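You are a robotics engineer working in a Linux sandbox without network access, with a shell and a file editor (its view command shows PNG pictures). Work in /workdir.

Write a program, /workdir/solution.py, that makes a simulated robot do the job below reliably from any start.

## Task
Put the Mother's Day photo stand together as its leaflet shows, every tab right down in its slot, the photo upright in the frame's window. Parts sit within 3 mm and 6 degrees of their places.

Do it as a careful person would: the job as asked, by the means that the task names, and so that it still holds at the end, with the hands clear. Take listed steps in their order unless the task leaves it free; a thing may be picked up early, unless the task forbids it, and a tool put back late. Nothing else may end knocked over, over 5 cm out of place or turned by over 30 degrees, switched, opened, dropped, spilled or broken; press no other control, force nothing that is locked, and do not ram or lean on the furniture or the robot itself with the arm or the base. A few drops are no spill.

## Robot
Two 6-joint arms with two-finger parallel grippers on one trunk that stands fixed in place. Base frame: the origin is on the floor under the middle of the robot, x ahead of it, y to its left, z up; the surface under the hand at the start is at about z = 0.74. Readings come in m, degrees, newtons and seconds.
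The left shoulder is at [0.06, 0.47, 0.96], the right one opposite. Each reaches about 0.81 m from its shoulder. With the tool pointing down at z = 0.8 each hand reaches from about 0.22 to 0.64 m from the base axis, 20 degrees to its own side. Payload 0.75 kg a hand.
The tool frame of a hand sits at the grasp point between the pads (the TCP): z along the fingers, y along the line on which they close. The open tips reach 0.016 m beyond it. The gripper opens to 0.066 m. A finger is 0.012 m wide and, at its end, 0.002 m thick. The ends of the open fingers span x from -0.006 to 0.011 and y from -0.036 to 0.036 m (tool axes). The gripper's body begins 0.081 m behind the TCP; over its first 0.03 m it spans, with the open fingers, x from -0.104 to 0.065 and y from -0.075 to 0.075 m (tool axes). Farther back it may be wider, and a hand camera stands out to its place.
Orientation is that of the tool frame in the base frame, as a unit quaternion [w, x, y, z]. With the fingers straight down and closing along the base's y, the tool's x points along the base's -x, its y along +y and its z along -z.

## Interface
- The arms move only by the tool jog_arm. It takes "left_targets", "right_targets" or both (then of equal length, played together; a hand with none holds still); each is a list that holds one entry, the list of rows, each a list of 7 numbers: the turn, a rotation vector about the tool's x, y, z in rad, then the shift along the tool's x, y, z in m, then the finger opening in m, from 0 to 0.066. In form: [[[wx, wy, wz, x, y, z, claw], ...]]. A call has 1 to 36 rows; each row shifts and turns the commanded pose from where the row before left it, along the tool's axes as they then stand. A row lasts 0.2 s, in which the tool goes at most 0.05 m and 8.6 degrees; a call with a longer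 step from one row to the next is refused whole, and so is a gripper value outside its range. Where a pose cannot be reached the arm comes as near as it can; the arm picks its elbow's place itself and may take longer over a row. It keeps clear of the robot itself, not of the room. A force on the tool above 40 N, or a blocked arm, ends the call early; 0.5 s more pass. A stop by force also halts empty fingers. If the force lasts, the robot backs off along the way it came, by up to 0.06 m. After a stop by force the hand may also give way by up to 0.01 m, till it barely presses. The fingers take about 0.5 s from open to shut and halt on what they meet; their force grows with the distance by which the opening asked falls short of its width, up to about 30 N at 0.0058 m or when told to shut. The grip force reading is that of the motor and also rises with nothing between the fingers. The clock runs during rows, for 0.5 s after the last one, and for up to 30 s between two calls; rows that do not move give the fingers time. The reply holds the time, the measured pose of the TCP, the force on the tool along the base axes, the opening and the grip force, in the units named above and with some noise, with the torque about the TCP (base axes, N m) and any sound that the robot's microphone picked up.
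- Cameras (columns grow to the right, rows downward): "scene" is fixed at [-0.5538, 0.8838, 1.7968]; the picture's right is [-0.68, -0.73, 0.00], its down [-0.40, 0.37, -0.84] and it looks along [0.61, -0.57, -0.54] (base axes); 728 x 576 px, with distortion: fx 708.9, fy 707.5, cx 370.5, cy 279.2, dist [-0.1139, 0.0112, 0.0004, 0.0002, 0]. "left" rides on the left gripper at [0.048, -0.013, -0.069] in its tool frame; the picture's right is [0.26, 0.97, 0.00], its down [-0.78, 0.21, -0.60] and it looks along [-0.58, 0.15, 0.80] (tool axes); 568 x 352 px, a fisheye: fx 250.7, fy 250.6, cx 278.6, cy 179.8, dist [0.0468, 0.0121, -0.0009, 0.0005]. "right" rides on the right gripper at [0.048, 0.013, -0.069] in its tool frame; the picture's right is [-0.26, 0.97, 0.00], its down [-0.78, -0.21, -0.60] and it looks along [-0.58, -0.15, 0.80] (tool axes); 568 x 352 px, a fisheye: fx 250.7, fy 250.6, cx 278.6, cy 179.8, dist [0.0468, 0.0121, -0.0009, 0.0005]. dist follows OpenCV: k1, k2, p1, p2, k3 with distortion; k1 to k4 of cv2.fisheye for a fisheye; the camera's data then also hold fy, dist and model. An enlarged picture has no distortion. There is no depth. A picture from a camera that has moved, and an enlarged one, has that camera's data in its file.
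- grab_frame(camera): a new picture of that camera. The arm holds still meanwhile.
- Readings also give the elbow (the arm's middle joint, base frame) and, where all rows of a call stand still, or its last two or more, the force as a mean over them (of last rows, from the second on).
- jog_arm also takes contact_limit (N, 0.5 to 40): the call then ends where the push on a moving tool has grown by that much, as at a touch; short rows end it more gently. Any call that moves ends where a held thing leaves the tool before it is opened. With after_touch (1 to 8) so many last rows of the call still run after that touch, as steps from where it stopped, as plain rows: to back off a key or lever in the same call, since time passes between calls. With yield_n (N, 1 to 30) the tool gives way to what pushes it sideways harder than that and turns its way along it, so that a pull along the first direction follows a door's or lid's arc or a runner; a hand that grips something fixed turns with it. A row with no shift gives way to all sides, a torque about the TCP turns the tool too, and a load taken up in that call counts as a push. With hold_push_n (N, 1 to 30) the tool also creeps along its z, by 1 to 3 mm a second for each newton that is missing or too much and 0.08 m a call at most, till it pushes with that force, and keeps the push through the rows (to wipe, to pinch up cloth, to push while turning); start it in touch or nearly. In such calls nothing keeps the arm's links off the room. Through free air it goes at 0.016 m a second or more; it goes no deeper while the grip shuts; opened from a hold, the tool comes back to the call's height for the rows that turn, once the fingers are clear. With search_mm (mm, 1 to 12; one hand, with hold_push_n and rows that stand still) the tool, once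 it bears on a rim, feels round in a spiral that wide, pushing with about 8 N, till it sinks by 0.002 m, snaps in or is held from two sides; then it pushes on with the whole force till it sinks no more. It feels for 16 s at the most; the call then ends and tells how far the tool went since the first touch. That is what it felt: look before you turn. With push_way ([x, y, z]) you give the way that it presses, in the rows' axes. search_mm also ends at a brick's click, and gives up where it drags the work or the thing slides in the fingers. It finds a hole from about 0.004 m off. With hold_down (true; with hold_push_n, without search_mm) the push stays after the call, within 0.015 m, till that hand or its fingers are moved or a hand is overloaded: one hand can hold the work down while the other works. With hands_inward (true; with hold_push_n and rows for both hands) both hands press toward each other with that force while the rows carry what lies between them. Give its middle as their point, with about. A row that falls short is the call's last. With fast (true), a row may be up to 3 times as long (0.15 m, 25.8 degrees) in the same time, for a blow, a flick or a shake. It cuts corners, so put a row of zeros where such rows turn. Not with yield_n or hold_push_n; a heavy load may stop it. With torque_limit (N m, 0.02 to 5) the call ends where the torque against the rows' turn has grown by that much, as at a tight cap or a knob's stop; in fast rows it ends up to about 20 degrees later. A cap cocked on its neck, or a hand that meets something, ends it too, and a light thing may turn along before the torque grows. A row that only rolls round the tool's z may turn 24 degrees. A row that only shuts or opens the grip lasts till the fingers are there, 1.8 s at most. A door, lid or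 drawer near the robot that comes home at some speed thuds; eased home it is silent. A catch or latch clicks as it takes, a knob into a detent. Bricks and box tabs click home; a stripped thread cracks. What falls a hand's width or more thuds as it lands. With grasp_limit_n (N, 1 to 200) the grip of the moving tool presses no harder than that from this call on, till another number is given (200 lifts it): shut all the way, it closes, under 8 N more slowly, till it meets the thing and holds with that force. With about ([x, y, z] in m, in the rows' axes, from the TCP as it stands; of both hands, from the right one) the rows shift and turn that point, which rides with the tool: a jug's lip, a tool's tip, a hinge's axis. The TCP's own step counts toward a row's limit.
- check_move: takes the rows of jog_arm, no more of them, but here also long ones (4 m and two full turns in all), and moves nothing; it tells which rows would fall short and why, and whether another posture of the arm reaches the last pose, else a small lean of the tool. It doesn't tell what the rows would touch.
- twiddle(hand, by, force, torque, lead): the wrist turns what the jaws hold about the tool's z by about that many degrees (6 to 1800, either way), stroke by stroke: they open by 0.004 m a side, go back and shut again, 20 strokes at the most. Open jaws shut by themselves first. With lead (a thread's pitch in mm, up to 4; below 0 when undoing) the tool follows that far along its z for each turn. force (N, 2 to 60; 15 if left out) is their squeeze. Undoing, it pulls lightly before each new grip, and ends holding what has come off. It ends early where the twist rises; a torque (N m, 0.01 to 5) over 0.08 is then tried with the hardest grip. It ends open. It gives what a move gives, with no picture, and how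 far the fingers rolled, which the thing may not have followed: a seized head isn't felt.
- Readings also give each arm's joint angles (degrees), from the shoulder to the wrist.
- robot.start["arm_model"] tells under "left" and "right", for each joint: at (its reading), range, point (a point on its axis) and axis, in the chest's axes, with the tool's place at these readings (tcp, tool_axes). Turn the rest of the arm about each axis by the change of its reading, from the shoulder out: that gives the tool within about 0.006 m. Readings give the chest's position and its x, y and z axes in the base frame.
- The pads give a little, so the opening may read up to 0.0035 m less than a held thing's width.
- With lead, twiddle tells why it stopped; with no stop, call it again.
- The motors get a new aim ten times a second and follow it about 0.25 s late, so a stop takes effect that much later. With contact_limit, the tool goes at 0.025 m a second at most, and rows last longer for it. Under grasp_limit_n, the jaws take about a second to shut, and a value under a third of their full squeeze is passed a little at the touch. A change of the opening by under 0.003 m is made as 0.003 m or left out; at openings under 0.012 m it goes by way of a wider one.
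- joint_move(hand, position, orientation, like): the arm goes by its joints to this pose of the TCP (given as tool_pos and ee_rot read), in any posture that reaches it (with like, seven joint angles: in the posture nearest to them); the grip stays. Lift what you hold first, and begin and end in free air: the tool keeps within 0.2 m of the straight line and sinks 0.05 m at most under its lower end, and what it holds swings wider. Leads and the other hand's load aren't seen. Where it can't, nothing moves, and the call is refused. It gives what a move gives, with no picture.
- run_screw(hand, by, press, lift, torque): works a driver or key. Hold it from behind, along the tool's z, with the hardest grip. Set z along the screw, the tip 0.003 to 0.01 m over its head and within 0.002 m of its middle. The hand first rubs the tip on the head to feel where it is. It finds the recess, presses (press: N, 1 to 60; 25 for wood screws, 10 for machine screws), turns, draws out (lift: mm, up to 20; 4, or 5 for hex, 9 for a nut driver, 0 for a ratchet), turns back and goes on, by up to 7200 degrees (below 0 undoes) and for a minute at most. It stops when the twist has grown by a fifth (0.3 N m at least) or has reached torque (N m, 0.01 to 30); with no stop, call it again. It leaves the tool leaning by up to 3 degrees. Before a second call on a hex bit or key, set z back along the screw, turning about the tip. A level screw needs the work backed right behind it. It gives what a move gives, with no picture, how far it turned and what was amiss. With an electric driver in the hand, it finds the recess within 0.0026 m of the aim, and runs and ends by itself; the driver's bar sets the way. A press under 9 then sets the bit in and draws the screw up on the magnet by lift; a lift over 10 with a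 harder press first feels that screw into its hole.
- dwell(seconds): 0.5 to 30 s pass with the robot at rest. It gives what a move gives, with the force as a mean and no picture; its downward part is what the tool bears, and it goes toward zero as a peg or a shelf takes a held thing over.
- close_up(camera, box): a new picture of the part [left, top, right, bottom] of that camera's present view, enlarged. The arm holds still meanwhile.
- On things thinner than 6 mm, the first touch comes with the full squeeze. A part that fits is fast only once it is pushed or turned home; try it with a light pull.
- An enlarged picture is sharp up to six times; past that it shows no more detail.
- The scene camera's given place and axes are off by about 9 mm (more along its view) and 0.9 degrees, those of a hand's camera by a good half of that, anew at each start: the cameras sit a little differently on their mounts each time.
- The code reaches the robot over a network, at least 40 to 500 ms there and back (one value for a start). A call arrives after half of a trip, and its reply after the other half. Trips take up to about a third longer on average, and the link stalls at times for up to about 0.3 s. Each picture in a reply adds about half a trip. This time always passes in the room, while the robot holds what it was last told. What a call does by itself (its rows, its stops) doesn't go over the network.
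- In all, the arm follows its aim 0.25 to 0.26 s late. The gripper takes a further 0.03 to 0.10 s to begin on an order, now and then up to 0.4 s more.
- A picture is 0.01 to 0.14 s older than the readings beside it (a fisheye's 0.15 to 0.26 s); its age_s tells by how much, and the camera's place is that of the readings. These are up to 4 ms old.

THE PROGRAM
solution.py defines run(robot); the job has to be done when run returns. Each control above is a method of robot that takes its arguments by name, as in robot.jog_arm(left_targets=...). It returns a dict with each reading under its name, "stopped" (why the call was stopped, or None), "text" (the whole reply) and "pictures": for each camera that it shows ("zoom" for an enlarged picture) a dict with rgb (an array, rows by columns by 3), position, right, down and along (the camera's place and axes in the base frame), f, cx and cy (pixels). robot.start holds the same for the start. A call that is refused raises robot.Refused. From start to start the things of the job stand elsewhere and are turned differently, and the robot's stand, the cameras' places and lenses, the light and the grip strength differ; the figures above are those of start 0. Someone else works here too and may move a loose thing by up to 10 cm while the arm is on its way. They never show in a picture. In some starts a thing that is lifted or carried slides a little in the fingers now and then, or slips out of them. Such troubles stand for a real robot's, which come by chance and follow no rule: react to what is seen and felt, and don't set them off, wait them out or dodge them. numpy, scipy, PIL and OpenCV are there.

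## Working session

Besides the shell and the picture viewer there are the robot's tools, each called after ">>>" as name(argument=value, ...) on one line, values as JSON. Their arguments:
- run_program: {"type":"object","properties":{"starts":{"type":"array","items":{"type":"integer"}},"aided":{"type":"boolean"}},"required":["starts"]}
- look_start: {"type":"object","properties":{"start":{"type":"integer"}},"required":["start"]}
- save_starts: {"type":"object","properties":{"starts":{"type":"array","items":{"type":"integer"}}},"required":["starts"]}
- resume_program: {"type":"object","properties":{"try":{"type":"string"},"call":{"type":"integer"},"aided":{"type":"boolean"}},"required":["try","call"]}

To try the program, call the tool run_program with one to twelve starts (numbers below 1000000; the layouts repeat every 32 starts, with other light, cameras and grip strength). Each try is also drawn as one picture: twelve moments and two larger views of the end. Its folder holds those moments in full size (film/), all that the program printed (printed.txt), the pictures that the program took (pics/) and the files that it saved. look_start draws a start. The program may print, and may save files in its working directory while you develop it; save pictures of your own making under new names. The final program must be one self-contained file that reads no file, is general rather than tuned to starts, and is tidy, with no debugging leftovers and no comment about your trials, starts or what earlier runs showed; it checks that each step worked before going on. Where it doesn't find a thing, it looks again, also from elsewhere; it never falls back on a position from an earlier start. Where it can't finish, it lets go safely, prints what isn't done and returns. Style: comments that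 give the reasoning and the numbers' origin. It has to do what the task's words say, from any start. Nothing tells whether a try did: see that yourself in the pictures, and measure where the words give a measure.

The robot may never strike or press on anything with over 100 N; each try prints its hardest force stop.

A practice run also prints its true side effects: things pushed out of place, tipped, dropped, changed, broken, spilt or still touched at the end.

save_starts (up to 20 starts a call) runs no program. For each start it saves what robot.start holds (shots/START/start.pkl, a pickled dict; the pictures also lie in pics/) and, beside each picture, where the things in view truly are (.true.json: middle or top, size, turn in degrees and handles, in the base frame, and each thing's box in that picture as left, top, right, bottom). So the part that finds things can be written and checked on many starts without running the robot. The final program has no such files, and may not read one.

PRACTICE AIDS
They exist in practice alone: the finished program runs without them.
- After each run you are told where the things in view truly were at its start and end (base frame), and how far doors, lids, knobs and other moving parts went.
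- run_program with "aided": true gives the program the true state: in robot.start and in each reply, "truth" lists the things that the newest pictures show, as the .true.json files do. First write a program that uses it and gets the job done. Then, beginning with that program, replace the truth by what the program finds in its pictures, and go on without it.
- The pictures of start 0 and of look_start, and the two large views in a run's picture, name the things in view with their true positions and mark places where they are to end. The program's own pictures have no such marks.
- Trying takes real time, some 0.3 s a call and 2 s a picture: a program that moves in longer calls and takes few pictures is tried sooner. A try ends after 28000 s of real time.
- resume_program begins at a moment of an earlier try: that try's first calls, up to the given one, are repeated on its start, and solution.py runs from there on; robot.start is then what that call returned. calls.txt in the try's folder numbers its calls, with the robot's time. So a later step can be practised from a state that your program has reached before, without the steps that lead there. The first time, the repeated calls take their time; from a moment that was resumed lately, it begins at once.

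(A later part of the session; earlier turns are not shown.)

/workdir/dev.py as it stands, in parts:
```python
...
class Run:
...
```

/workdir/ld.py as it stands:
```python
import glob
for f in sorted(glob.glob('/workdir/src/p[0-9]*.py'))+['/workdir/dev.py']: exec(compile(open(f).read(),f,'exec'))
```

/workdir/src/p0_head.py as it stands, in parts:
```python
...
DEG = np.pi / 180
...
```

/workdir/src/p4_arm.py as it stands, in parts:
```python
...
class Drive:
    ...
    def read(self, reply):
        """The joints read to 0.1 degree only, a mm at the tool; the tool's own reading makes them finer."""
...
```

>>> run_program(starts=[101,104,105,106,109,118,122,123,96,100,111,119], aided=true)

```text
start 101: the simulator could not run this start; take another

start 104: the program ran to its end; ended at 2379 s after 847 calls; force stops 0; side effects: none; picture: runs/035_start104/film.png
truly, at the start (base frame, m): pocket frame middle [0.587, 0.259, 0.831], turned -90.0 degrees; mounted photo middle [0.504, 0.259, 0.81], turned -90.0 degrees; heart crest middle [0.417, 0.259, 0.779], turned -90.0 degrees; sloping strut middle [0.571, -0.341, 0.799], turned -90.0 degrees; navy dress form middle [0.587, -0.241, 0.84], turned -90.0 degrees; little sun hat middle [0.405, -0.041, 0.757], turned -177.0 degrees; letter m middle [0.497, -0.206, 0.772], turned -90.0 degrees; letter o middle [0.497, -0.336, 0.773], turned -90.0 degrees; letter m middle [0.497, -0.271, 0.772], turned -90.0 degrees; matchbox planter middle [0.315, -0.119, 0.763], turned 161.0 degrees; short paper rose middle [0.352, 0.05, 0.758], turned 113.0 degrees; short paper rose middle [0.379, -0.356, 0.758], turned -146.0 degrees; tall paper rose middle [0.581, -0.391, 0.751], turned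 -118.0 degrees; photo stand project board middle [0.462, -0.006, 0.753], turned -90.0 degrees; slotted base middle [0.502, -0.006, 0.759], turned -90.0 degrees
truly, at the end (base frame, m): pocket frame middle [0.512, 0.049, 0.838], turned -89.0 degrees; mounted photo middle [0.512, 0.049, 0.845], turned -89.0 degrees; heart crest middle [0.512, 0.05, 0.935], turned -89.0 degrees; sloping strut middle [0.537, 0.049, 0.805], turned -89.0 degrees; navy dress form middle [0.527, -0.065, 0.847], turned -90.0 degrees; little sun hat middle [0.527, -0.065, 0.935], turned -152.0 degrees; letter m middle [0.47, 0.013, 0.779], turned -89.0 degrees; letter o middle [0.469, 0.05, 0.779], turned -89.0 degrees; letter m middle [0.469, 0.087, 0.779], turned -89.0 degrees; matchbox planter middle [0.475, -0.093, 0.777], turned 91.0 degrees; short paper rose middle [0.474, -0.077, 0.797], turned 46.0 degrees; short paper rose middle [0.476, -0.11, 0.797], turned -179.0 degrees; tall paper rose middle [0.476, -0.092, 0.808], turned -164.0 degrees
The photo stand is put together.
847 calls 4680 s, cpu 236

start 105: the program ran to its end; ended at 2404 s after 851 calls; force stops 0; side effects: none; picture: runs/035_start105/film.png
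truly, at the start (base frame, m): pocket frame middle [0.637, 0.259, 0.831], turned -90.0 degrees; mounted photo middle [0.554, 0.259, 0.81], turned -90.0 degrees; heart crest middle [0.467, 0.259, 0.779], turned -90.0 degrees; sloping strut middle [0.621, -0.341, 0.799], turned -90.0 degrees; navy dress form middle [0.637, -0.241, 0.84], turned -90.0 degrees; little sun hat middle [0.349, 0.005, 0.757], turned 69.0 degrees; letter m middle [0.547, -0.206, 0.772], turned -90.0 degrees; letter o middle [0.547, -0.336, 0.773], turned -90.0 degrees; letter m middle [0.547, -0.271, 0.772], turned -90.0 degrees; matchbox planter middle [0.356, -0.214, 0.763], turned -145.0 degrees; short paper rose middle [0.322, -0.094, 0.765], turned 11.0 degrees; short paper rose middle [0.449, -0.163, 0.758], turned -130.0 degrees; tall paper rose middle [0.491, -0.18, 0.755], turned 47.0 degrees; photo stand project board middle [0.512, -0.006, 0.753], turned -90.0 degrees; slotted base middle [0.552, -0.006, 0.759], turned -90.0 degrees
truly, at the end (base frame, m): pocket frame middle [0.535, 0.04, 0.838], turned -90.0 degrees; mounted photo middle [0.535, 0.041, 0.845], turned -90.0 degrees; heart crest middle [0.536, 0.039, 0.935], turned -90.0 degrees; sloping strut middle [0.561, 0.04, 0.805], turned -90.0 degrees; navy dress form middle [0.55, -0.075, 0.847], turned -90.0 degrees; little sun hat middle [0.55, -0.075, 0.935], turned 10.0 degrees; letter m middle [0.493, 0.004, 0.779], turned -90.0 degrees; letter o middle [0.492, 0.041, 0.779], turned -90.0 degrees; letter m middle [0.492, 0.078, 0.779], turned -89.0 degrees; matchbox planter middle [0.497, -0.102, 0.777], turned 90.0 degrees; short paper rose middle [0.497, -0.119, 0.797], turned 122.0 degrees; short paper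 rose middle [0.497, -0.086, 0.797], turned 150.0 degrees; tall paper rose middle [0.497, -0.102, 0.808], turned 120.0 degrees; cardboard base middle [0.654, 0.467, 0.745], turned 94.0 degrees
The photo stand is put together.
851 calls 5510 s, cpu 263

start 106: the simulator could not run this start; take another

start 109: the program ran to its end; ended at 2807 s after 870 calls; force stops 0; side effects: none; picture: runs/035_start109/film.png
truly, at the start (base frame, m): pocket frame middle [0.587, 0.259, 0.831], turned -90.0 degrees; mounted photo middle [0.504, 0.259, 0.81], turned -90.0 degrees; heart crest middle [0.417, 0.259, 0.779], turned -90.0 degrees; sloping strut middle [0.571, -0.341, 0.799], turned -90.0 degrees; navy dress form middle [0.587, -0.241, 0.84], turned -90.0 degrees; little sun hat middle [0.284, -0.156, 0.755], turned 104.0 degrees; letter m middle [0.497, -0.206, 0.772], turned -90.0 degrees; letter o middle [0.497, -0.336, 0.773], turned -90.0 degrees; letter m middle [0.497, -0.271, 0.772], turned -90.0 degrees; matchbox planter middle [0.366, 0.199, 0.763], turned 179.0 degrees; short paper rose middle [0.451, -0.374, 0.758], turned -89.0 degrees; short paper rose middle [0.471, -0.168, 0.758], turned -179.0 degrees; tall paper rose middle [0.386, -0.348, 0.755], turned 29.0 degrees; photo stand project board middle [0.462, -0.006, 0.753], turned -90.0 degrees; slotted base middle [0.502, -0.006, 0.759], turned -90.0 degrees
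truly, at the end (base frame, m): pocket frame middle [0.514, 0.053, 0.838], turned -91.0 degrees; mounted photo middle [0.514, 0.053, 0.845], turned -91.0 degrees; heart crest middle [0.514, 0.052, 0.935], turned -91.0 degrees; sloping strut middle [0.539, 0.052, 0.805], turned -90.0 degrees; navy dress form middle [0.526, -0.062, 0.847], turned -91.0 degrees; little sun hat middle [0.526, -0.062, 0.935], turned -29.0 degrees; letter m middle [0.47, 0.017, 0.779], turned -90.0 degrees; letter o middle [0.471, 0.055, 0.779], turned -91.0 degrees; letter m middle [0.471, 0.091, 0.779], turned -91.0 degrees; matchbox planter middle [0.473, -0.089, 0.777], turned 89.0 degrees; short paper rose middle [0.473, -0.107, 0.797], turned 149.0 degrees; short paper rose middle [0.473, -0.072, 0.797], turned 88.0 degrees; tall paper rose middle [0.472, -0.089, 0.808], turned 89.0 degrees; cardboard base middle [0.583, 0.468, 0.745], turned 100.0 degrees
The photo stand is put together.
870 calls 5057 s, cpu 253

start 118: the program ran to its end; ended at 1144 s after 362 calls; force stops 0; side effects: none; picture: runs/035_start118/film.png
truly, at the start (base frame, m): pocket frame middle [0.637, 0.159, 0.831], turned -90.0 degrees; mounted photo middle [0.554, 0.159, 0.81], turned -90.0 degrees; heart crest middle [0.467, 0.159, 0.779], turned -90.0 degrees; sloping strut middle [0.621, -0.441, 0.799], turned -90.0 degrees; navy dress form middle [0.637, -0.341, 0.84], turned -90.0 degrees; little sun hat middle [0.368, -0.001, 0.757], turned 99.0 degrees; letter m middle [0.547, -0.306, 0.772], turned -90.0 degrees; letter o middle [0.547, -0.436, 0.773], turned -90.0 degrees; letter m middle [0.547, -0.371, 0.772], turned -90.0 degrees; matchbox planter middle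 [0.399, -0.377, 0.763], turned -109.0 degrees; short paper rose middle [0.372, -0.19, 0.774], turned 52.0 degrees; short paper rose middle [0.497, -0.356, 0.758], turned 13.0 degrees; tall paper rose middle [0.399, -0.174, 0.755], turned -126.0 degrees; photo stand project board middle [0.512, -0.106, 0.753], turned -90.0 degrees; slotted base middle [0.552, -0.106, 0.759], turned -90.0 degrees
truly, at the end (base frame, m): pocket frame middle [0.562, -0.049, 0.838], turned -90.0 degrees; mounted photo middle [0.562, -0.049, 0.845], turned -90.0 degrees; heart crest middle [0.467, 0.159, 0.779], turned -90.0 degrees; sloping strut middle [0.587, -0.049, 0.805], turned -90.0 degrees; navy dress form middle [0.637, -0.341, 0.84], turned -90.0 degrees; little sun hat middle [0.368, -0.001, 0.757], turned 99.0 degrees; letter m middle [0.547, -0.306, 0.772], turned -90.0 degrees; letter o middle [0.547, -0.436, 0.773], turned -90.0 degrees; letter m middle [0.547, -0.371, 0.772], turned -90.0 degrees; matchbox planter middle [0.399, -0.377, 0.763], turned -109.0 degrees; short paper rose middle [0.388, -0.239, 0.758], turned -119.0 degrees; short paper rose middle [0.497, -0.356, 0.758], turned 13.0 degrees; tall paper rose middle [0.399, -0.174, 0.755], turned -125.0 degrees
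Stopped, because no grip was found that brings the heart crest to its place.
Not in place: heart crest, dress form, hat, letter O, left letter M, right letter M, planter, first short rose, second short rose, tall rose.
362 calls 2569 s, cpu 185

start 122: the simulator could not run this start; take another

start 123: the program ran to its end; ended at 3859 s after 1111 calls; force stops 0; side effects: none; picture: runs/035_start123/film.png
truly, at the start (base frame, m): pocket frame middle [0.587, 0.259, 0.831], turned -90.0 degrees; mounted photo middle [0.504, 0.259, 0.81], turned -90.0 degrees; heart crest middle [0.417, 0.259, 0.779], turned -90.0 degrees; sloping strut middle [0.571, -0.341, 0.799], turned -90.0 degrees; navy dress form middle [0.587, -0.241, 0.84], turned -90.0 degrees; little sun hat middle [0.314, 0.013, 0.757], turned -58.0 degrees; letter m middle [0.497, -0.206, 0.772], turned -90.0 degrees; letter o middle [0.497, -0.336, 0.773], turned -90.0 degrees; letter m middle [0.497, -0.271, 0.772], turned -90.0 degrees; matchbox planter middle [0.264, 0.177, 0.752], turned 74.0 degrees; short paper rose middle [0.385, -0.299, 0.758], turned -177.0 degrees; short paper rose middle [0.625, -0.257, 0.758], turned 33.0 degrees; tall paper rose middle [0.614, -0.128, 0.755], turned 152.0 degrees; photo stand project board middle [0.462, -0.006, 0.753], turned -90.0 degrees; slotted base middle [0.502, -0.006, 0.759], turned -90.0 degrees
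truly, at the end (base frame, m): pocket frame middle [0.515, 0.055, 0.838], turned -91.0 degrees; mounted photo middle [0.516, 0.055, 0.845], turned -91.0 degrees; heart crest middle [0.515, 0.054, 0.935], turned -91.0 degrees; sloping strut middle [0.54, 0.055, 0.805], turned -90.0 degrees; navy dress form middle [0.528, -0.06, 0.847], turned -91.0 degrees; little sun hat middle [0.528, -0.06, 0.935], turned -122.0 degrees; letter m middle [0.472, 0.02, 0.779], turned -91.0 degrees; letter o middle [0.472, 0.056, 0.779], turned -91.0 degrees; letter m middle [0.473, 0.093, 0.779], turned -90.0 degrees; matchbox planter middle [0.475, -0.086, 0.777], turned -91.0 degrees; short paper rose middle [0.474, -0.07, 0.797], turned -165.0 degrees; short paper rose middle [0.475, -0.103, 0.797], turned -106.0 degrees; tall paper rose middle [0.476, -0.087, 0.808], turned 180.0 degrees; cardboard base middle [0.53, 0.484, 0.745], turned 71.0 degrees
The photo stand is put together.
1111 calls 6122 s, cpu 344

start 96: the simulator could not run this start; take another

start 100: the program ran to its end; ended at 3049 s after 950 calls; force stops 0; side effects: none; picture: runs/035_start100/film.png
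truly, at the start (base frame, m): pocket frame middle [0.587, 0.259, 0.831], turned -90.0 degrees; mounted photo middle [0.504, 0.259, 0.81], turned -90.0 degrees; heart crest middle [0.417, 0.259, 0.779], turned -90.0 degrees; sloping strut middle [0.571, -0.341, 0.799], turned -90.0 degrees; navy dress form middle [0.587, -0.241, 0.84], turned -90.0 degrees; little sun hat middle [0.497, 0.174, 0.757], turned 157.0 degrees; letter m middle [0.497, -0.206, 0.772], turned -90.0 degrees; letter o middle [0.497, -0.336, 0.773], turned -90.0 degrees; letter m middle [0.497, -0.271, 0.772], turned -90.0 degrees; matchbox planter middle [0.299, 0.084, 0.763], turned -38.0 degrees; short paper rose middle [0.608, -0.047, 0.758], turned -149.0 degrees; short paper rose middle [0.624, -0.104, 0.753], turned 96.0 degrees; tall paper rose middle [0.544, -0.206, 0.755], turned -15.0 degrees; photo stand project board middle [0.462, -0.006, 0.753], turned -90.0 degrees; slotted base middle [0.502, -0.006, 0.759], turned -90.0 degrees
truly, at the end (base frame, m): pocket frame middle [0.52, 0.054, 0.838], turned -91.0 degrees; mounted photo middle [0.521, 0.054, 0.845], turned -91.0 degrees; heart crest middle [0.521, 0.054, 0.935], turned -91.0 degrees; sloping strut middle [0.545, 0.054, 0.805], turned -92.0 degrees; navy dress form middle [0.531, -0.061, 0.847], turned -92.0 degrees; little sun hat middle [0.531, -0.061, 0.935], turned 120.0 degrees; letter m middle [0.477, 0.02, 0.779], turned -91.0 degrees; letter o middle [0.477, 0.057, 0.779], turned -93.0 degrees; letter m middle [0.479, 0.093, 0.779], turned -92.0 degrees; matchbox planter middle [0.478, -0.086, 0.777], turned -92.0 degrees; short paper rose middle [0.479, -0.07, 0.797], turned 148.0 degrees; short paper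 rose middle [0.477, -0.103, 0.797], turned 179.0 degrees; tall paper rose middle [0.477, -0.087, 0.808], turned 178.0 degrees; cardboard base middle [0.573, 0.493, 0.745], turned 105.0 degrees
The photo stand is put together.
950 calls 5212 s, cpu 306

start 111: the program ran to its end; ended at 2870 s after 861 calls; force stops 0; side effects: none; picture: runs/035_start111/film.png
truly, at the start (base frame, m): pocket frame middle [0.587, 0.259, 0.831], turned -90.0 degrees; mounted photo middle [0.504, 0.259, 0.81], turned -90.0 degrees; heart crest middle [0.417, 0.259, 0.779], turned -90.0 degrees; sloping strut middle [0.571, -0.341, 0.799], turned -90.0 degrees; navy dress form middle [0.587, -0.241, 0.84], turned -90.0 degrees; little sun hat middle [0.401, 0.06, 0.757], turned -53.0 degrees; letter m middle [0.497, -0.206, 0.772], turned -90.0 degrees; letter o middle [0.497, -0.336, 0.773], turned -90.0 degrees; letter m middle [0.497, -0.271, 0.772], turned -90.0 degrees; matchbox planter middle [0.302, -0.07, 0.763], turned -162.0 degrees; short paper rose middle [0.635, -0.304, 0.753], turned -60.0 degrees; tall paper rose middle [0.641, -0.227, 0.746], turned -28.0 degrees; photo stand project board middle [0.462, -0.006, 0.753], turned -90.0 degrees; slotted base middle [0.502, -0.006, 0.759], turned -90.0 degrees; photo stand leaflet middle [0.767, 0.072, 0.873], turned -85.0 degrees
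truly, at the end (base frame, m): pocket frame middle [0.514, 0.049, 0.838], turned -89.0 degrees; mounted photo middle [0.514, 0.049, 0.845], turned -89.0 degrees; heart crest middle [0.514, 0.05, 0.935], turned -89.0 degrees; sloping strut middle [0.539, 0.049, 0.805], turned -89.0 degrees; navy dress form middle [0.533, -0.066, 0.847], turned -89.0 degrees; little sun hat middle [0.538, -0.066, 0.935], turned -115.0 degrees; letter m middle [0.497, -0.206, 0.772], turned -90.0 degrees; letter o middle [0.471, 0.05, 0.779], turned -89.0 degrees; letter m middle [0.441, 0.057, 0.766], turned 107.0 degrees; matchbox planter middle [0.302, -0.07, 0.763], turned -162.0 degrees; short paper rose middle [0.588, -0.136, 0.758], turned -34.0 degrees; short paper rose middle [0.636, -0.305, 0.753], turned -60.0 degrees; tall paper rose middle [0.641, -0.227, 0.746], turned -28.0 degrees; cardboard base middle [0.602, 0.482, 0.745], turned 107.0 degrees
Stopped, because no grip was found that brings the left letter M to its place.
Not in place: left letter M, right letter M, planter, first short rose, second short rose, tall rose.
861 calls 4936 s, cpu 342

start 119: the program ran to its end; ended at 2307 s after 751 calls; force stops 0; side effects: none; picture: runs/035_start119/film.png
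truly, at the start (base frame, m): pocket frame middle [0.587, 0.259, 0.831], turned -90.0 degrees; mounted photo middle [0.504, 0.259, 0.81], turned -90.0 degrees; heart crest middle [0.417, 0.259, 0.779], turned -90.0 degrees; sloping strut middle [0.571, -0.341, 0.799], turned -90.0 degrees; navy dress form middle [0.587, -0.241, 0.84], turned -90.0 degrees; little sun hat middle [0.359, 0.023, 0.757], turned -71.0 degrees; letter m middle [0.497, -0.206, 0.772], turned -90.0 degrees; letter o middle [0.497, -0.336, 0.773], turned -90.0 degrees; letter m middle [0.497, -0.271, 0.772], turned -90.0 degrees; matchbox planter middle [0.311, -0.279, 0.763], turned -91.0 degrees; short paper rose middle [0.482, -0.331, 0.765], turned 180.0 degrees; short paper rose middle [0.616, -0.034, 0.758], turned 154.0 degrees; tall paper rose middle [0.291, -0.161, 0.751], turned -118.0 degrees; photo stand project board middle [0.462, -0.006, 0.753], turned -90.0 degrees; slotted base middle [0.502, -0.006, 0.759], turned -90.0 degrees
truly, at the end (base frame, m): pocket frame middle [0.516, 0.051, 0.838], turned -91.0 degrees; mounted photo middle [0.516, 0.051, 0.845], turned -91.0 degrees; heart crest middle [0.516, 0.05, 0.935], turned -91.0 degrees; sloping strut middle [0.542, 0.05, 0.805], turned -91.0 degrees; navy dress form middle [0.528, -0.065, 0.847], turned -91.0 degrees; little sun hat middle [0.528, -0.064, 0.935], turned -49.0 degrees; letter m middle [0.473, 0.016, 0.779], turned -91.0 degrees; letter o middle [0.473, 0.053, 0.779], turned -91.0 degrees; letter m middle [0.474, 0.089, 0.779], turned -91.0 degrees; matchbox planter middle [0.474, -0.091, 0.777], turned 89.0 degrees; short paper rose middle [0.473, -0.108, 0.797], turned -107.0 degrees; short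 paper rose middle [0.475, -0.074, 0.797], turned 119.0 degrees; tall paper rose middle [0.476, -0.092, 0.808], turned 44.0 degrees; cardboard base middle [0.602, 0.486, 0.745], turned 89.0 degrees
The photo stand is put together.
751 calls 4270 s, cpu 272
```

```bash
cd /workdir; ls runs | grep 035; ls runs/035_start101 2>/dev/null; for s in 104 105 109 118 123 100 111 119; do echo == $s; grep -E "TROUBLE|BACK OUT|SWIVEL|INSPECT \['|NUDGE|ASIDE" runs/035_start$s/notes.txt | cut -c1-130; grep "] IN " runs/035_start$s/notes.txt | awk '{printf "%s ", $NF}'; echo; done
```

```text
035_start100
035_start101
035_start104
035_start105
035_start106
035_start109
035_start111
035_start118
035_start119
035_start122
035_start123
035_start96
pics
printed.txt
solution.py
start.pkl
== 104
[402] SWIVEL -5.80 [-6.4 -9.1  0.5]
[413] SWIVEL -6.15 [-5.6 -8.5  0.4]
[424] SWIVEL -6.05 [-4.9 -7.5  0.9]
[433] SWIVEL -6.21 [-4.9 -8.1  0.7]
5 1 1 1 8 1 6 1 2 4 1 2 2 1 
== 105
[531] SWIVEL -4.21 [-1.9  1.9  2.6]
12 1 3 1 1 1 3 1 3 1 1 1 1 2 
== 109
[847] INSPECT ['first short rose']
2 6 1 1 3 1 2 1 1 6 1 1 2 1 
== 118
[111] ADVANCE second short rose ASIDE
[176] TROUBLE no grip was found that brings the photo to its place
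[286] TROUBLE no grip was found that brings the heart crest to its place
[297] TROUBLE no grip was found that brings the heart crest to its place
[308] TROUBLE no grip was found that brings the heart crest to its place
[317] TROUBLE no grip was found that brings the heart crest to its place
[328] TROUBLE no grip was found that brings the heart crest to its place
[338] TROUBLE no grip was found that brings the heart crest to its place
[348] TROUBLE no grip was found that brings the heart crest to its place
[360] TROUBLE no grip was found that brings the heart crest to its place
4 1 9 
== 123
[109] ADVANCE second short rose ASIDE
[172] TROUBLE the second short rose is elsewhere
[181] ADVANCE second short rose ASIDE
[247] TROUBLE the second short rose is nowhere to be seen
[464] ADVANCE tall rose ASIDE
[953] TROUBLE the second short rose is elsewhere
1 4 2 1 1 1 2 5 2 1 3 1 3 1 
== 100
[50] ADVANCE first short rose ASIDE
[82] ADVANCE second short rose ASIDE
[704] TROUBLE the right letter M is nowhere to be seen
1 1 2 1 2 1 2 4 5 6 1 1 1 1 
== 111
[52] ADVANCE tall rose ASIDE
[63] ADVANCE tall rose ASIDE
[344] TROUBLE the hat is not where it was
[503] BACK OUT the left letter M is not between the fingers
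[506] TROUBLE the left letter M is not between the fingers
[519] INSPECT ['heart crest']
[519] ADVANCE left letter M ASIDE
[580] TROUBLE the left letter M is nowhere to be seen
[655] TROUBLE the heart crest is nowhere to be seen
[687] TROUBLE no grip was found that brings the left letter M to its place
[713] TROUBLE no grip was found that brings the left letter M to its place
[736] TROUBLE no grip was found that brings the left letter M to its place
[760] TROUBLE no grip was found that brings the left letter M to its place
[785] TROUBLE no grip was found that brings the left letter M to its place
[811] TROUBLE no grip was found that brings the left letter M to its place
[836] TROUBLE no grip was found that brings the left letter M to its place
[859] TROUBLE no grip was found that brings the left letter M to its place
2 9 1 1 1 1 2 3 
== 119
[51] ADVANCE first short rose ASIDE
2 1 5 2 1 1 1 1 1 1 1 1 1 1 
```

```bash
cd /workdir && ls runs/035_start101/pics | wc -l; ls runs/035_start96/pics | wc -l;  ls runs/035_start106/pics | wc -l;  ls runs/035_start122/pics | wc -l; cat runs/035_start101/printed.txt | tail -3; free -m; awk -F'[][]' '$2>=45 && $2<=300' runs/035_start118/notes.txt | grep -vE "cam |views|sink|room|sighting" | cut -c1-140 | grep -E "PLAN|base|TROUBLE|INSPECT|ADVANCE|IN |crest" | head -60
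```

```text
42
42
42
42
               total        used        free      shared  buff/cache   available
Mem:            3984         358        3501          13         362        3625
Swap:              0           0           0
[46] ADVANCE strut 
[46] PLAN strut 1.53 [('right', 0.0067, array([ 0.61,  0.  , -0.79]))]
[66]    fit171 base 0.85 774 [-0.   -0.    0.65  0.13 -0.26  0.  ]
[66]    fit172 base 0.98 295 [ 0.01 -0.    0.01  0.56  1.21  0.19]
[66]    fit173 base 1.00 288 [ 0.   -0.01  0.01  0.27 -0.32  1.47]
[66]    fit174 base 0.99 185 [ 0.01 -0.    0.01  0.    0.06  0.07]
[66]    fit175 base 1.00 194 [ 0.   -0.    0.01  0.01 -0.03  0.02]
[77]    fit179 base 0.82 830 [-0.    0.   -0.41  0.06  1.   -0.  ]
[77]    fit180 base 1.00 295 [-0.    0.    0.    0.33 -0.13  1.47]
[77]    fit181 base 0.99 331 [-0.01 -0.01  0.01  0.93  1.02 -1.14]
[77]    fit182 base 1.00 203 [-0.    0.    0.    0.02  0.02 -0.03]
[77]    fit183 base 1.00 205 [-0.   -0.01  0.01  0.06  0.04  0.16]
[87]    fit187 base 0.88 816 [-0.    0.   -0.14  0.18  0.18 -0.  ]
[87]    fit188 base 0.99 327 [-0.    0.    0.    0.7   1.07 -0.81]
[87]    fit189 base 0.97 259 [-0.    0.    0.    0.27 -0.33  1.53]
[87]    fit190 base 0.99 202 [-0.    0.    0.    0.05  0.05  0.18]
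[87]    fit191 base 0.99 156 [-0.    0.   -0.    0.01  0.02 -0.02]
[97]    fit195 base 0.85 709 [-0.    0.   -0.04  0.15  0.08 -0.  ]
[97]    fit196 base 0.97 245 [-0.    0.   -0.    0.45 -0.44  1.36]
[97]    fit197 base 0.96 279 [-0.    0.   -0.    0.3   1.08 -0.86]
[97]    fit198 base 1.00 143 [-0.    0.   -0.    0.01  0.02 -0.02]
[97]    fit199 base 0.98 154 [-0.    0.   -0.   -0.02  0.01  0.1 ]
[101] IN strut 4
[111]    fit203 base 0.82 796 [-0.    0.   -0.23  0.86 -0.55 -0.  ]
[111]    fit204 base 0.94 281 [-0.    0.   -0.    0.92  1.06 -1.41]
[111]    fit205 base 0.99 365 [ 0.   -0.    0.   -0.03 -0.07  0.25]
[111]    fit206 base 0.99 149 [-0.    0.   -0.   -0.02  0.01  0.07]
[111]    fit207 base 1.00 194 [ 0.    0.    0.    0.02  0.04 -0.04]
[111] ADVANCE second short rose ASIDE
[123]    fit212 base 0.99 320 [ 0.   -0.    0.71 -1.    1.16 -0.  ]
[123]    fit213 base 1.00 50 [-0.   -0.    0.   -0.36 -0.1  -1.12]
[123]    fit214 base 1.00 31 [-0.   -0.    0.   -0.51 -0.11 -0.48]
[123]    fit215 base 1.00 199 [-0.   -0.01  0.01  0.75  1.24 -1.5 ]
[123] PLAN second short rose 4.27 [('right', 0.018000000000000002, array([-0.97,  0.  ,  0.26])), ('right', 0.018000000000000002, array([-0.
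[143] ADVANCE frame 
[143] PLAN frame 3.74 [('left', 0.0105, array([ 0.  , -0.97, -0.26]))]
[164]    fit287 base 0.90 493 [ 0.   -0.   -1.    0.93 -0.21  0.  ]
[164]    fit288 base 0.97 217 [ 0.    0.01 -0.    0.14  0.56 -0.58]
[164]    fit289 base 0.99 160 [-0.    0.01 -0.    0.02  0.2   0.12]
[164]    fit290 base 0.97 107 [ 0.    0.01 -0.01  0.02 -0.03  0.05]
[164]    fit291 base 1.00 71 [-0.    0.   -0.    0.01  0.01  0.04]
[168] IN frame 1
[176]    fit295 base 0.70 473 [ 0.    0.   -0.06  0.51  1.49  0.  ]
[176]    fit296 base 0.99 142 [-0.    0.   -0.    0.06  0.4  -0.6 ]
[176]    fit297 base 0.97 266 [-0.01 -0.    0.   -0.13  1.01 -0.56]
[176]    fit298 base 1.00 38 [-0.    0.    0.    0.02  0.01 -0.  ]
[176]    fit299 base 0.98 124 [-0.01  0.01 -0.01  0.01 -0.02  0.03]
[176] ADVANCE photo 
[176] PLAN photo inf []
[176] TROUBLE no grip was found that brings the photo to its place
[189]    fit304 base 0.87 1005 [-0.   -0.    0.1  -0.19 -0.49  0.  ]
[189]    fit305 base 0.98 204 [-0.    0.01 -0.    0.21  0.77 -1.06]
[189]    fit306 base 0.94 354 [-0.    0.    0.01 -0.14  0.18 -0.35]
[189]    fit307 base 0.99 185 [-0.01 -0.01  0.01  0.39  0.45 -0.26]
[189] INSPECT []
[189] ADVANCE photo 
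[189] PLAN photo 3.06 [('left', 0.0024, array([ 0.  , -0.99, -0.13]))]
[208]    fit314 base 0.99 142 [ 0.   -0.   -0.08  0.04 -0.16  0.  ]
[216]    fit323 base 0.97 92 [ 0.   -0.    0.1   0.19  0.26  0.  ]
[225]    fit332 base 0.95 163 [ 0.   -0.    0.04  0.09 -0.12  0.  ]
```

```bash
cd /workdir && cat src/p5_plan.py; sed -n 1,94p src/p4_arm.py | grep -nE "LOWEST|HIGHEST|def leeway|DOUBT" -A1 | head -50
```

```text
# ---------------------------------------------------------------- planning

class Station:
    """One end of a pick and put: the part's turn there, the fingers' opening, and the shift that takes the open
    hand clear of everything."""

    def __init__(self, turn, opening, away):
        self.turn, self.opening, self.away = turn, opening, away


class Leg:
    """One pick and put."""

    def __init__(self, arm, grip, socket, start, end):
        self.arm, self.grip, self.socket, self.start, self.end = arm, grip, socket, start, end


class Plan:
    """The cheapest way to bring a part home: directly, or by way of one or two stops at which it is gripped anew,
    since no one grip or arm serves for every pair of places.

    `costs` holds a cost for each place, turn of the part, grip and arm. At first it tells only of reach. The
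    slower check for room is made just for the entries of the cheapest way, till that way holds good."""

    def __init__(self, part, stops, arms, obstacles, later=None, direct=True):
        """The obstacles may be others `later`, when the part goes home. Unless `direct`, it has to make a stop."""
        kind = part.kind
        self.kind, self.arms, self.sockets = kind, arms, [None, part.home, *stops]
        self.obstacles = [obstacles, later or obstacles] + [obstacles + (later or [])] * len(stops)
        self.places = np.array([part.pose] + [socket.pose(kind.carry) for socket in self.sockets[1:]])
        self.tools = (self.places[:, None] @ kind.turns)[:, :, None] @ np.array([grip.tool for grip in kind.grips])
        self.costs = np.stack([self.reach_costs(arm) for arm in arms], -1)
        self.stations = {}
        # A further stop costs about as much as an awkward grip, and one in a slot twice that.
        self.tolls = np.array([0, 0] + [3 if stop.depth else 1.5 for stop in stops])
        self.direct = direct
        self.best = self.costs.min(1).reshape(len(self.places), -1)
        self.links = np.array([(self.best + row).min(1) for row in self.best])
        while True:
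            self.cost, entries = self.cheapest()
            unchecked = [entry for entry in entries if entry not in self.stations]
            if not unchecked:
                break
            self.check(min(unchecked))
        self.legs = [Leg(arms[put[3]], kind.grips[put[2]], self.sockets[put[0]], self.stations[pick], self.stations[put])
                     for pick, put in zip(entries[::2], entries[1::2])]

    def reach_costs(self, arm):
        joints = arm.true.joints(np.array([self.tools, shift(Z * self.kind.rise) @ self.tools]))
        room = leeway(joints).min(0)
        outline = np.vstack([apply(body.pose, body.shape.corners) for body in hand_bodies(np.eye(4), 0.02)])
        lowest = (self.tools[..., 2, :3] @ outline.T).min(-1) + self.tools[..., 2, 3]
        cost = (np.exp(-room.clip(0) / (5 * DEG)) + np.exp((30 * DEG - joints[0, ..., 2]) / (18 * DEG))
                + 10 * self.tools[..., 2, 1] ** 2 + np.array([grip.cost for grip in self.kind.grips]) / 2)
        return np.where((room > 0) & (lowest > TABLE_TOP * MM), cost, np.inf)

    def cheapest(self):
        first, last = self.links[0] + self.tolls, self.links[1] + self.tolls
        first[:2] = last[:2] = np.inf
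        single, double = first + self.links[1], first[:, None] + self.links + last
        cost, stops = min((self.links[0, 1] if self.direct else np.inf, ()), (single.min(), (single.argmin(),)),
                          (double.min(), divmod(double.argmin(), len(first))))
        entries = []
        for ends in zip((0, *stops), (*stops, 1)) if np.isfinite(cost) else ():
            grip, arm = divmod(self.best[list(ends)].sum(0).argmin(), len(self.arms))
            entries += [(place, self.costs[place, :, grip, arm].argmin(), grip, arm) for place in ends]
        return cost, entries

    def check(self, entry):
        """Adds the cost of scant room, and chooses the opening that leaves the fingers most on both sides."""
        place, turn, grip, arm = entry
        tool, width, obstacles = self.tools[entry[:3]], self.kind.grips[grip].width, self.obstacles[place]
        part = [Body('part', self.kind.shape, self.places[place] @ self.kind.turns[turn])]
        room, opening = -1, width
        if clearance(hand_bodies(tool, width + 3 * MM), part + obstacles, 0) >= 0:
            room, opening = max((clearance(hand_bodies(tool, opening), obstacles, (opening - width) / 2), opening)
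                                for opening in np.minimum(width + np.array([4, 7, 10, 13]) * MM, WIDE_OPEN))

        def gap(by, most, bodies):
            joints = self.arms[arm].true.joints(shift(by) @ tool)
            return clearance(self.arms[arm].bodies(joints, opening), bodies, most) if leeway(joints) > 0 else -1

        for rise in np.arange(0, self.kind.rise, 0.012):
            room = gap(Z * rise, room, obstacles) if room > 0 else room
        # The open hand leaves half upward and half backward, in the plane between its fingers.
        for away in np.outer(np.arange(0.012, 0.16, 0.012), unit(Z - tool[:3, 1] * tool[2, 1] - tool[:3, 2])):
            free = gap(away, 0.012, part + obstacles) if room > 0 else room
            room = min(room, free)
            if room <= 0 or (free >= 0.012 and norm(away) > 0.04):
                break
        self.stations[entry] = Station(self.kind.turns[turn], opening, away)
        self.costs[entry] += 2.5 * np.exp(-room / (1.5 * MM)) if room > 0 else np.inf
        self.best[place] = self.costs[place].min(0).ravel()
        self.links[place] = self.links[:, place] = (self.best + self.best[place]).min(1)


def viewpoints(arm, target, distances, heights, random, count=120):
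    """Places from which the arm's camera can look at a point, each with the postures that do it. `heights` is
    the range of degrees above the level. The point is kept 24 degrees over the picture's middle, clear of the
    fingers."""
    height, round_about = random.uniform(*heights, count) * DEG, random.uniform(0, 2 * np.pi, count)
    rolls = random.uniform(0, 1, (count, 1)) + np.arange(0, 360, 20) * DEG
    angles = np.stack(np.broadcast_arrays(round_about[:, None], np.pi / 2 + height[:, None], rolls), -1)
    turns = Rotation.from_euler('ZYZ', angles.reshape(-1, 3)).as_matrix().reshape(count, -1, 3, 3)
    places = target - turns[:, 0, :, 2] * random.uniform(*distances, (count, 1))
    cameras = np.zeros(turns.shape[:2] + (4, 4)) + np.eye(4)
    cameras[..., :3, :3], cameras[..., :3, 3] = turns @ rot(-24 * DEG * X), places[:, None]
    joints = arm.true.joints(cameras @ inv(arm.true.lens))
    usable = leeway(joints) > 4 * DEG
    return [(place, postures[good]) for place, postures, good in zip(places, joints, usable) if good.any()]


def in_sight(place, points, bodies):
    """Which of the points show from a place."""
    return cast(bodies, place, unit(points - place))[0] > norm(points - place) - 2 * MM


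def stops_for(part, parts, obstacles):
    """Where a part can be left for a moment: in an empty slot that fits or, if it is loose, in the open on the mat."""
    spare = {STRUT: [('dress', 90), ('dress', -90)], LETTER_O: [('right', 0)], LETTER_M: [('right', 0)]}
    spare = [slot(parts[0], *place) for place in spare.get(part.kind, [])]
    stops = [stop for stop in spare if all(norm(other.pose[:2, 3] - stop.pose()[:2, 3]) > 0.01 for other in parts)]
    standing = [body for body in obstacles if body.high[2] > (MAT_TOP + 1) * MM]
    points = np.array(list(itertools.product(range(-160, -95, 15), range(-300, 301, 15), [MAT_TOP + 5]))) * MM
    room = np.min([body.shape.distance(apply(inv(body.pose), points)) for body in standing], 0)
    for _ in range(3):
        index = (room.clip(0, 0.065) - np.abs(points[:, 1]) / 10).argmax()
        if not part.socket and room[index] > norm(part.shape.high - part.shape.low) / 2 + 5 * MM:
            for rest, yaw in itertools.product(part.kind.rests, range(0, 360, 360 if part.kind is HAT else 30)):
                lying = pose(rot(Z * yaw * DEG)) @ rest
                middle = apply(lying, part.kind.middle)
                stops.append(Socket(MAT, shift([*(points[index] - middle)[:2], MAT_TOP * MM]) @ lying))
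        room[norm(points - points[index]) < 0.07] = -1
    return stops
10:LOWEST, HIGHEST = np.array([[-110, -70, 28, -170, 10, -171], [110, 69.5, 146, 170, 121, 171]]) * DEG
11-WIDE_OPEN = 0.066
--
65:def leeway(joints):
66-    """How far the joints are from their nearest limit; below zero where they can't be taken. The wrist has to stay
--
70:    room = np.minimum(joints - LOWEST, HIGHEST - joints).min(-1)
71-    return np.nan_to_num(np.minimum(room, (out - 0.18) / FOREARM), nan=-1)
--
85:    DOUBT = np.r_[np.array([2, 1.5, 1.5, 3, 3, 3]) * DEG, [0.5 * DEG] * 3, [5 * MM] * 3,
86-                  [0.4 * DEG] * 3, np.array([25, 25, 4]) * MM]
--
92:        self.cover = np.diag(self.DOUBT ** 2)
93-        self.take(np.zeros(18))
```

```bash
cd /workdir && awk -F'[][]' '$2>=480 && $2<=690' runs/035_start111/notes.txt | grep -vE "cam |views|sink|room|sighting| part |base" | cut -c1-150 | head -60
```

```text
[481] near [1.77 2.51 9.35] peck [ 0.19 -0.14  0.   -0.39  0.51 -3.64] [0.8 0.1 1.8]
[483] IN left letter M 3
[492]    fit638 left letter M 0.97 397 [-0.06 -0.11  0.7  -0.1  -0.34  0.04]
[492] seen True True [ -0.06  -0.11   0.7   -0.1   -0.34 -12.96]
[492] checkpoint 188.69
[492] ADVANCE left letter M 
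[492] PLAN left letter M 2.06 [('left', 0.032, array([ 0.38,  0.  , -0.92]))]
[499]    fit640 left letter M 1.00 49 [ 0.08  0.36 -0.1   0.05  0.    0.01]
[502] pick [-0.99  0.73 -0.23  6.01  3.68 -8.67]
[503] BACK OUT the left letter M is not between the fingers
[506] TROUBLE the left letter M is not between the fingers
[506] checkpoint 190.07
[519]    fit648 strut 0.00 0 [0. 0. 0. 0. 0. 0.]
[519]    fit649 frame 0.82 506 [-0.1  -0.1  -0.74 -0.59  0.64  2.57]
[519]    fit650 heart crest 0.69 312 [-0.78 -0.45  1.05  0.7  -0.87 -2.42]
[519]    fit651 dress form 0.72 1082 [-0.38 -0.2   1.05 -0.18  0.12  0.1 ]
[519]    fit652 hat 0.64 258 [-1.32 -0.8   0.01  0.   -0.02  0.44]
[519]    fit653 letter O 0.95 92 [-0.54 -0.02 -0.09 -0.03  0.07  0.56]
[519] INSPECT ['heart crest']
[519] ADVANCE left letter M ASIDE
[530]    fit661 left letter M 0.14 741 [ 0.61 -0.63  0.21  0.33 -0.11 -0.42]
[530]    fit662 left letter M 0.09 778 [ 0.62  0.35  0.05  0.07 -0.15 -1.77]
[530]    fit663 left letter M 0.15 858 [ 0.09 -0.27 -0.01  0.24  0.18  0.9 ]
[530]    fit664 left letter M 0.15 747 [-0.33 -0.07  0.    0.06  0.03 -0.05]
[580] TROUBLE the left letter M is nowhere to be seen
[580] checkpoint 201.17
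[590]    fit698 strut 0.67 9 [-0.2  -0.22  0.17 -0.06  0.05  0.23]
[590]    fit699 frame 0.93 468 [ 0.13  0.05  0.69  0.55 -0.46 -1.78]
[590]    fit700 dress form 0.68 1474 [ 0.21  3.24 -0.67 -0.26 -0.14 -0.15]
[590]    fit701 hat 0.71 494 [ 1.52 -0.22 -0.06  0.59  0.26  0.34]
[590]    fit702 letter O 0.94 121 [ 0.54 -0.09 -0.12 -0.08  0.01  0.12]
[590] INSPECT []
[590] ADVANCE heart crest 
[601]    fit710 heart crest 0.49 1118 [-0.19  0.1   0.    0.29 -0.65 -1.52]
[601]    fit711 heart crest 0.49 1339 [-0.68  0.44 -0.3   0.7   0.78 -3.93]
[601]    fit712 heart crest 0.48 1131 [ 0.03 -0.04  0.03  0.02 -0.17  0.  ]
[610]    fit877 heart crest 0.00 1119 [ 0.03 -0.47  0.02 -0.05  0.   -0.33]
[610]    fit878 heart crest 0.01 1128 [ 0.44 -0.04 -0.35  0.09  0.08 -0.07]
[610]    fit879 heart crest 0.01 1133 [ 0.4  -0.12 -0.37  0.08  0.07  0.01]
[655] TROUBLE the heart crest is nowhere to be seen
[655] checkpoint 264.26
[666]    fit1081 strut 0.91 34 [-0.05  0.28  0.25 -0.01  0.04 -0.17]
[666]    fit1082 frame 0.80 764 [ 0.1   0.07 -0.12  0.18 -0.1  -0.31]
[666]    fit1083 dress form 0.75 1407 [ 0.12  0.3   1.1  -0.41  0.03  0.32]
[666]    fit1084 hat 0.90 285 [ 0.72  0.   -0.03 -0.64 -0.01 -0.45]
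[666]    fit1085 letter O 0.89 273 [-0.29 -0.05  0.24  0.21  0.15 -0.95]
[666] INSPECT []
[666] ADVANCE heart crest 
[677]    fit1093 heart crest 0.84 1235 [-0.34  0.12  0.27 -0.54  1.65 -0.41]
[677]    fit1094 heart crest 0.80 1262 [-0.34  0.07  0.3  -0.52  1.37 -6.44]
[677]    fit1095 heart crest 0.83 1249 [ 0.11 -0.    0.1   0.02  0.14 -0.02]
[677] checkpoint 268.40
[677] ADVANCE left letter M 
[687]    fit1103 left letter M 0.17 622 [ 0.18 -2.41 -0.19 -0.08 -0.02 -3.14]
[687]    fit1104 left letter M 0.09 703 [-0.91 -2.04 -0.49 -0.05  0.11 -0.42]
[687]    fit1105 left letter M 0.08 802 [-0.06 -0.48 -0.53  0.03  0.06 -0.32]
[687]    fit1106 left letter M 0.19 632 [-0.36 -0.3  -0.41  0.16  0.03 -0.08]
[687] PLAN left letter M inf []
[687] TROUBLE no grip was found that brings the left letter M to its place
[687] checkpoint 274.31
```

```bash
cd /workdir && grep -E "\] (pick|near|PLAN|shut)" runs/035_start111/notes.txt | awk -F'[][]' '$2>=330 && $2<=510' | cut -c1-150; cat k1.py; python3 k1.py 35.111 493 507
```

```text
[337] PLAN hat 0.49 [('right', 0.021, array([ 0.5 ,  0.  , -0.87]))]
[365] PLAN hat 0.38 [('right', 0.021, array([ 0.61,  0.  , -0.79]))]
[375] pick [ 0.01 -0.24 -0.04 -0.79 -0.92 -0.29]
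[376] shut 18.20 21.00 11.60 
[388] near [0.13 0.87 3.16] peck [ 0.13  0.    0.11 -0.75  0.38 -4.32] [ 5.1  4.2 -0.5]
[397] PLAN letter O 1.26 [('right', 0.0305, array([ 0.71,  0.09, -0.7 ]))]
[406] pick [-0.04 -0.17 -0.09 -0.63  0.94  1.86]
[407] shut 29.70 30.50 33.30 
[421] near [-0.75 -0.52  4.53] peck [ 0.    0.08 -0.13 -0.76  0.29 -0.45] [-3.8 -6.1  3. ]
[429] near [0.36 0.78 3.9 ] peck [ 0.14 -0.14 -0.07  1.04  0.24 -0.74] [0.4 1.  1.7]
[439] PLAN left letter M 6.89 [('right', 0.032, array([ 0.5 ,  0.  , -0.87])), ('left', 0.032, array([ 0.38,  0.  , -0.92]))]
[448] pick [-0.18 -0.04 -0.08  0.64 -0.16  0.55]
[449] shut 30.70 32.00 33.50 
[463] near [-1.48 -0.56  3.29] peck [ 0.01 -0.02 -0.02  0.63  0.53 -1.75] [-5.4 -9.   2.1]
[472] near [0.47 0.91 3.84] peck [ 0.17 -0.58  0.4   1.25  1.64 -0.54] [-1.9 -4.2  3.9]
[481] near [1.77 2.51 9.35] peck [ 0.19 -0.14  0.   -0.39  0.51 -3.64] [0.8 0.1 1.8]
[492] PLAN left letter M 2.06 [('left', 0.032, array([ 0.38,  0.  , -0.92]))]
[502] pick [-0.99  0.73 -0.23  6.01  3.68 -8.67]
import pickle,sys,numpy as np
np.set_printoptions(precision=4,suppress=True,linewidth=200)
L,F,M=pickle.load(open(f'runs/{sys.argv[1]}/log.pkl','rb'))
for i in range(int(sys.argv[2])-1,int(sys.argv[3])):
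    n,k,o=L[i]; s=sys.argv[4]
    if n=='jog_arm':
        r=np.array(list(k.values())[0][0]); print(i+1,list(k)[0],len(r),'rows',r[0],r[:,:6].sum(0))
        print('   ',o['t'],o[s+'_tool_pos'],o[s+'_ft_force'],o[s+'_torque'],o[s+'_width'],o[s+'_grip_force'],'|',o['text'][:int(sys.argv[5])].replace('\n',' '))
    else: print(i+1,n,k)Traceback (most recent call last):
  File "/workdir/k1.py", line 3, in <module>
    L,F,M=pickle.load(open(f'runs/{sys.argv[1]}/log.pkl','rb'))
                      ~~~~^^^^^^^^^^^^^^^^^^^^^^^^^^^^^^^^^^^^
FileNotFoundError: [Errno 2] No such file or directory: 'runs/35.111/log.pkl'
```

```bash
cd /workdir && python3 k1.py 035_start111 497 506 left 0 | cut -c1-200; python3 - <<'EOF'
exec(open('ld.py').read())
r=Run('35.111')
for m in r.moves:
    if 478<=m['call']<=506: print(m['call'],m['side'],m['learn'],m['q']/DEG,'miss',(m['q']-m['path'][-1])/DEG,m['ways'])
EOF
```

```text
497 left_targets 36 rows [-0.      0.0049  0.0079  0.0032 -0.0005  0.0008  0.036 ] [ 0.7451  1.3957  2.5182  0.1168 -0.1002  0.1008]
    1512.9 [0.387, 0.0149, 0.8213] [-4.2, 6.5, 0.5] [-0.08, 0.01, 0.04] 0.0355 0.0 | 
498 left_targets 11 rows [ 0.0173  0.0714  0.0709  0.0105  0.0039 -0.0031  0.036 ] [ 0.1065  0.4156  0.3531  0.0691  0.0176 -0.0223]
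    1516.0 [0.4532, 0.0158, 0.8522] [-3.4, 5.3, 0.3] [-0.08, 0.01, 0.0] 0.0355 0.1 | 
499 grab_frame {'camera': 'left'}
500 left_targets 4 rows [ 0.0056 -0.007  -0.0026 -0.0007 -0.0031  0.0085  0.036 ] [ 0.0061 -0.0084  0.0005 -0.0019 -0.004   0.0171]
    1518.3 [0.4544, 0.0177, 0.8367] [-3.2, 4.7, 0.8] [0.16, 0.03, 0.04] 0.0355 0.0 | 
501 left_targets 4 rows [-0.0017  0.0012 -0.0054 -0.0003  0.0007  0.0039  0.036 ] [-0.0084  0.0047 -0.0072 -0.0003  0.0012  0.0121]
    1520.1 [0.4582, 0.0171, 0.8255] [-4.8, 5.3, 1.3] [0.08, 0.1, 0.02] 0.0355 0.0 | 
502 left_targets 5 rows [-0.0005 -0.     -0.0014 -0.0002  0.0002  0.0041  0.036 ] [-0.0052  0.0052 -0.004  -0.0013  0.0007  0.0177]
    1522.0 [0.465, 0.0133, 0.8168] [-4.1, 3.6, 6.7] [0.23, 0.09, 0.08] 0.0357 0.3 | 
503 left_targets 4 rows [0. 0. 0. 0. 0. 0. 0.] [0. 0. 0. 0. 0. 0.]
    1523.9 [0.4662, 0.016, 0.8107] [-1.5, 1.2, 1.3] [0.1, 0.07, 0.02] 0.0 25.8 | 
504 left_targets 2 rows [-0.0155  0.014  -0.0066  0.0071  0.0031 -0.0125  0.    ] [-0.0155  0.014  -0.0066  0.0071  0.0031 -0.0125]
    1525.2 [0.4661, 0.016, 0.8107] [0.8, -1.2, -0.6] [-0.06, -0.03, -0.04] 0.0 25.9 | 
505 left_targets 4 rows [0.    0.    0.    0.    0.    0.    0.036] [0. 0. 0. 0. 0. 0.]
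    1531.6 [0.4664, 0.0163, 0.8117] [0.5, -0.7, -0.1] [-0.03, -0.02, -0.01] 0.0095 0.0 | 
506 left_targets 13 rows [-0.0213  0.0138 -0.0019  0.0077  0.0055 -0.0199  0.036 ] [-0.014   0.0059  0.004   0.0122  0.0051 -0.0603]
    1535.1 [0.4557, 0.0159, 0.8579] [0.8, -0.8, -1.8] [-0.1, -0.1, 0.0] 0.0097 0.1 | 
480 right 0.08 [  58.16   55.65   50.48  -30.61   59.51 -113.  ] miss [-0.03  0.02 -1.04  0.25  0.51 -0.53] [ 0.77 -1.    1.   -1.   -1.    1.  ]
481 right None [  58.26   56.13   52.12  -31.31   57.91 -111.6 ] miss [ 0.07 -0.1   0.39 -0.19 -0.41  0.38] [ 1.  1.  1. -1. -1.  1.]
482 right None [  58.3    56.57   51.96  -31.61   57.78 -111.8 ] miss [ 0.05 -0.09  0.25 -0.36 -0.22 -0.12] [ 0.8   1.   -1.    0.34  1.   -0.95]
483 right None [  58.15   57.19   51.9   -31.39   56.9  -111.3 ] miss [-0.04 -0.31  0.09  0.17 -0.26 -0.16] [-1.  1. -1.  1. -1.  1.]
484 right None [  58.17   57.24   51.81  -31.38   56.78 -111.2 ] miss [ 0.02  0.05 -0.1   0.01 -0.12  0.1 ] [0. 0. 0. 0. 0. 0.]
486 right 0.08 [  59.34   51.81   54.83  -30.79   59.61 -112.3 ] miss [ 0.08  0.21  0.41 -0.29 -0.28  0.16] [ 1. -1.  1.  1.  1. -1.]
490 left 0.35 [ -36.36   25.74  127.15 -148.4    35.5    91.7 ] miss [-0.36 -0.27  0.27 -0.44 -0.38 -0.21] [-1.  1. -1. -1. -1. -1.]
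494 right 0.35 [ -0.02 -25.08 115.28   0.09  70.07   0.1 ] miss [-0.02 -0.08  0.28  0.09  0.07  0.1 ] [-1. -1.  1.  1.  1.  1.]
498 left 0.35 [-54.31  48.2   56.58  17.8   62.88 114.9 ] miss [ 0.05  0.43 -0.63 -0.26  0.27  0.03] [-1.  1. -1.  1.  1.  1.]
500 left 0.08 [-54.1   49.69  56.66  17.9   62.07 114.9 ] miss [-0.1   0.3  -0.13  0.04  0.52 -0.14] [ 1.  1.  1.  1. -1.  1.]
501 left 0.08 [-53.76  50.91  56.58  17.91  60.48 114.9 ] miss [ 0.    0.02 -0.14 -0.18  0.35  0.19] [ 1.  1.  1.  1. -1. -1.]
502 left 0.08 [-53.47  52.25  55.97  18.41  58.25 114.4 ] miss [-0.02 -0.76 -0.38  0.01 -0.14  0.1 ] [ 1.  1. -1.  1. -1. -1.]
504 left None [-53.29  52.83  56.    18.6   58.19 114.  ] miss [ 0.02 -0.01  0.   -0.1   0.01  0.  ] [0. 0. 0. 0. 0. 0.]
506 left 0.08 [-54.18  47.94  56.04  17.97  63.31 115.1 ] miss [-0.1   0.14 -0.15 -0.05  0.33 -0.06] [-1. -1. -1. -1.  1.  1.]
```

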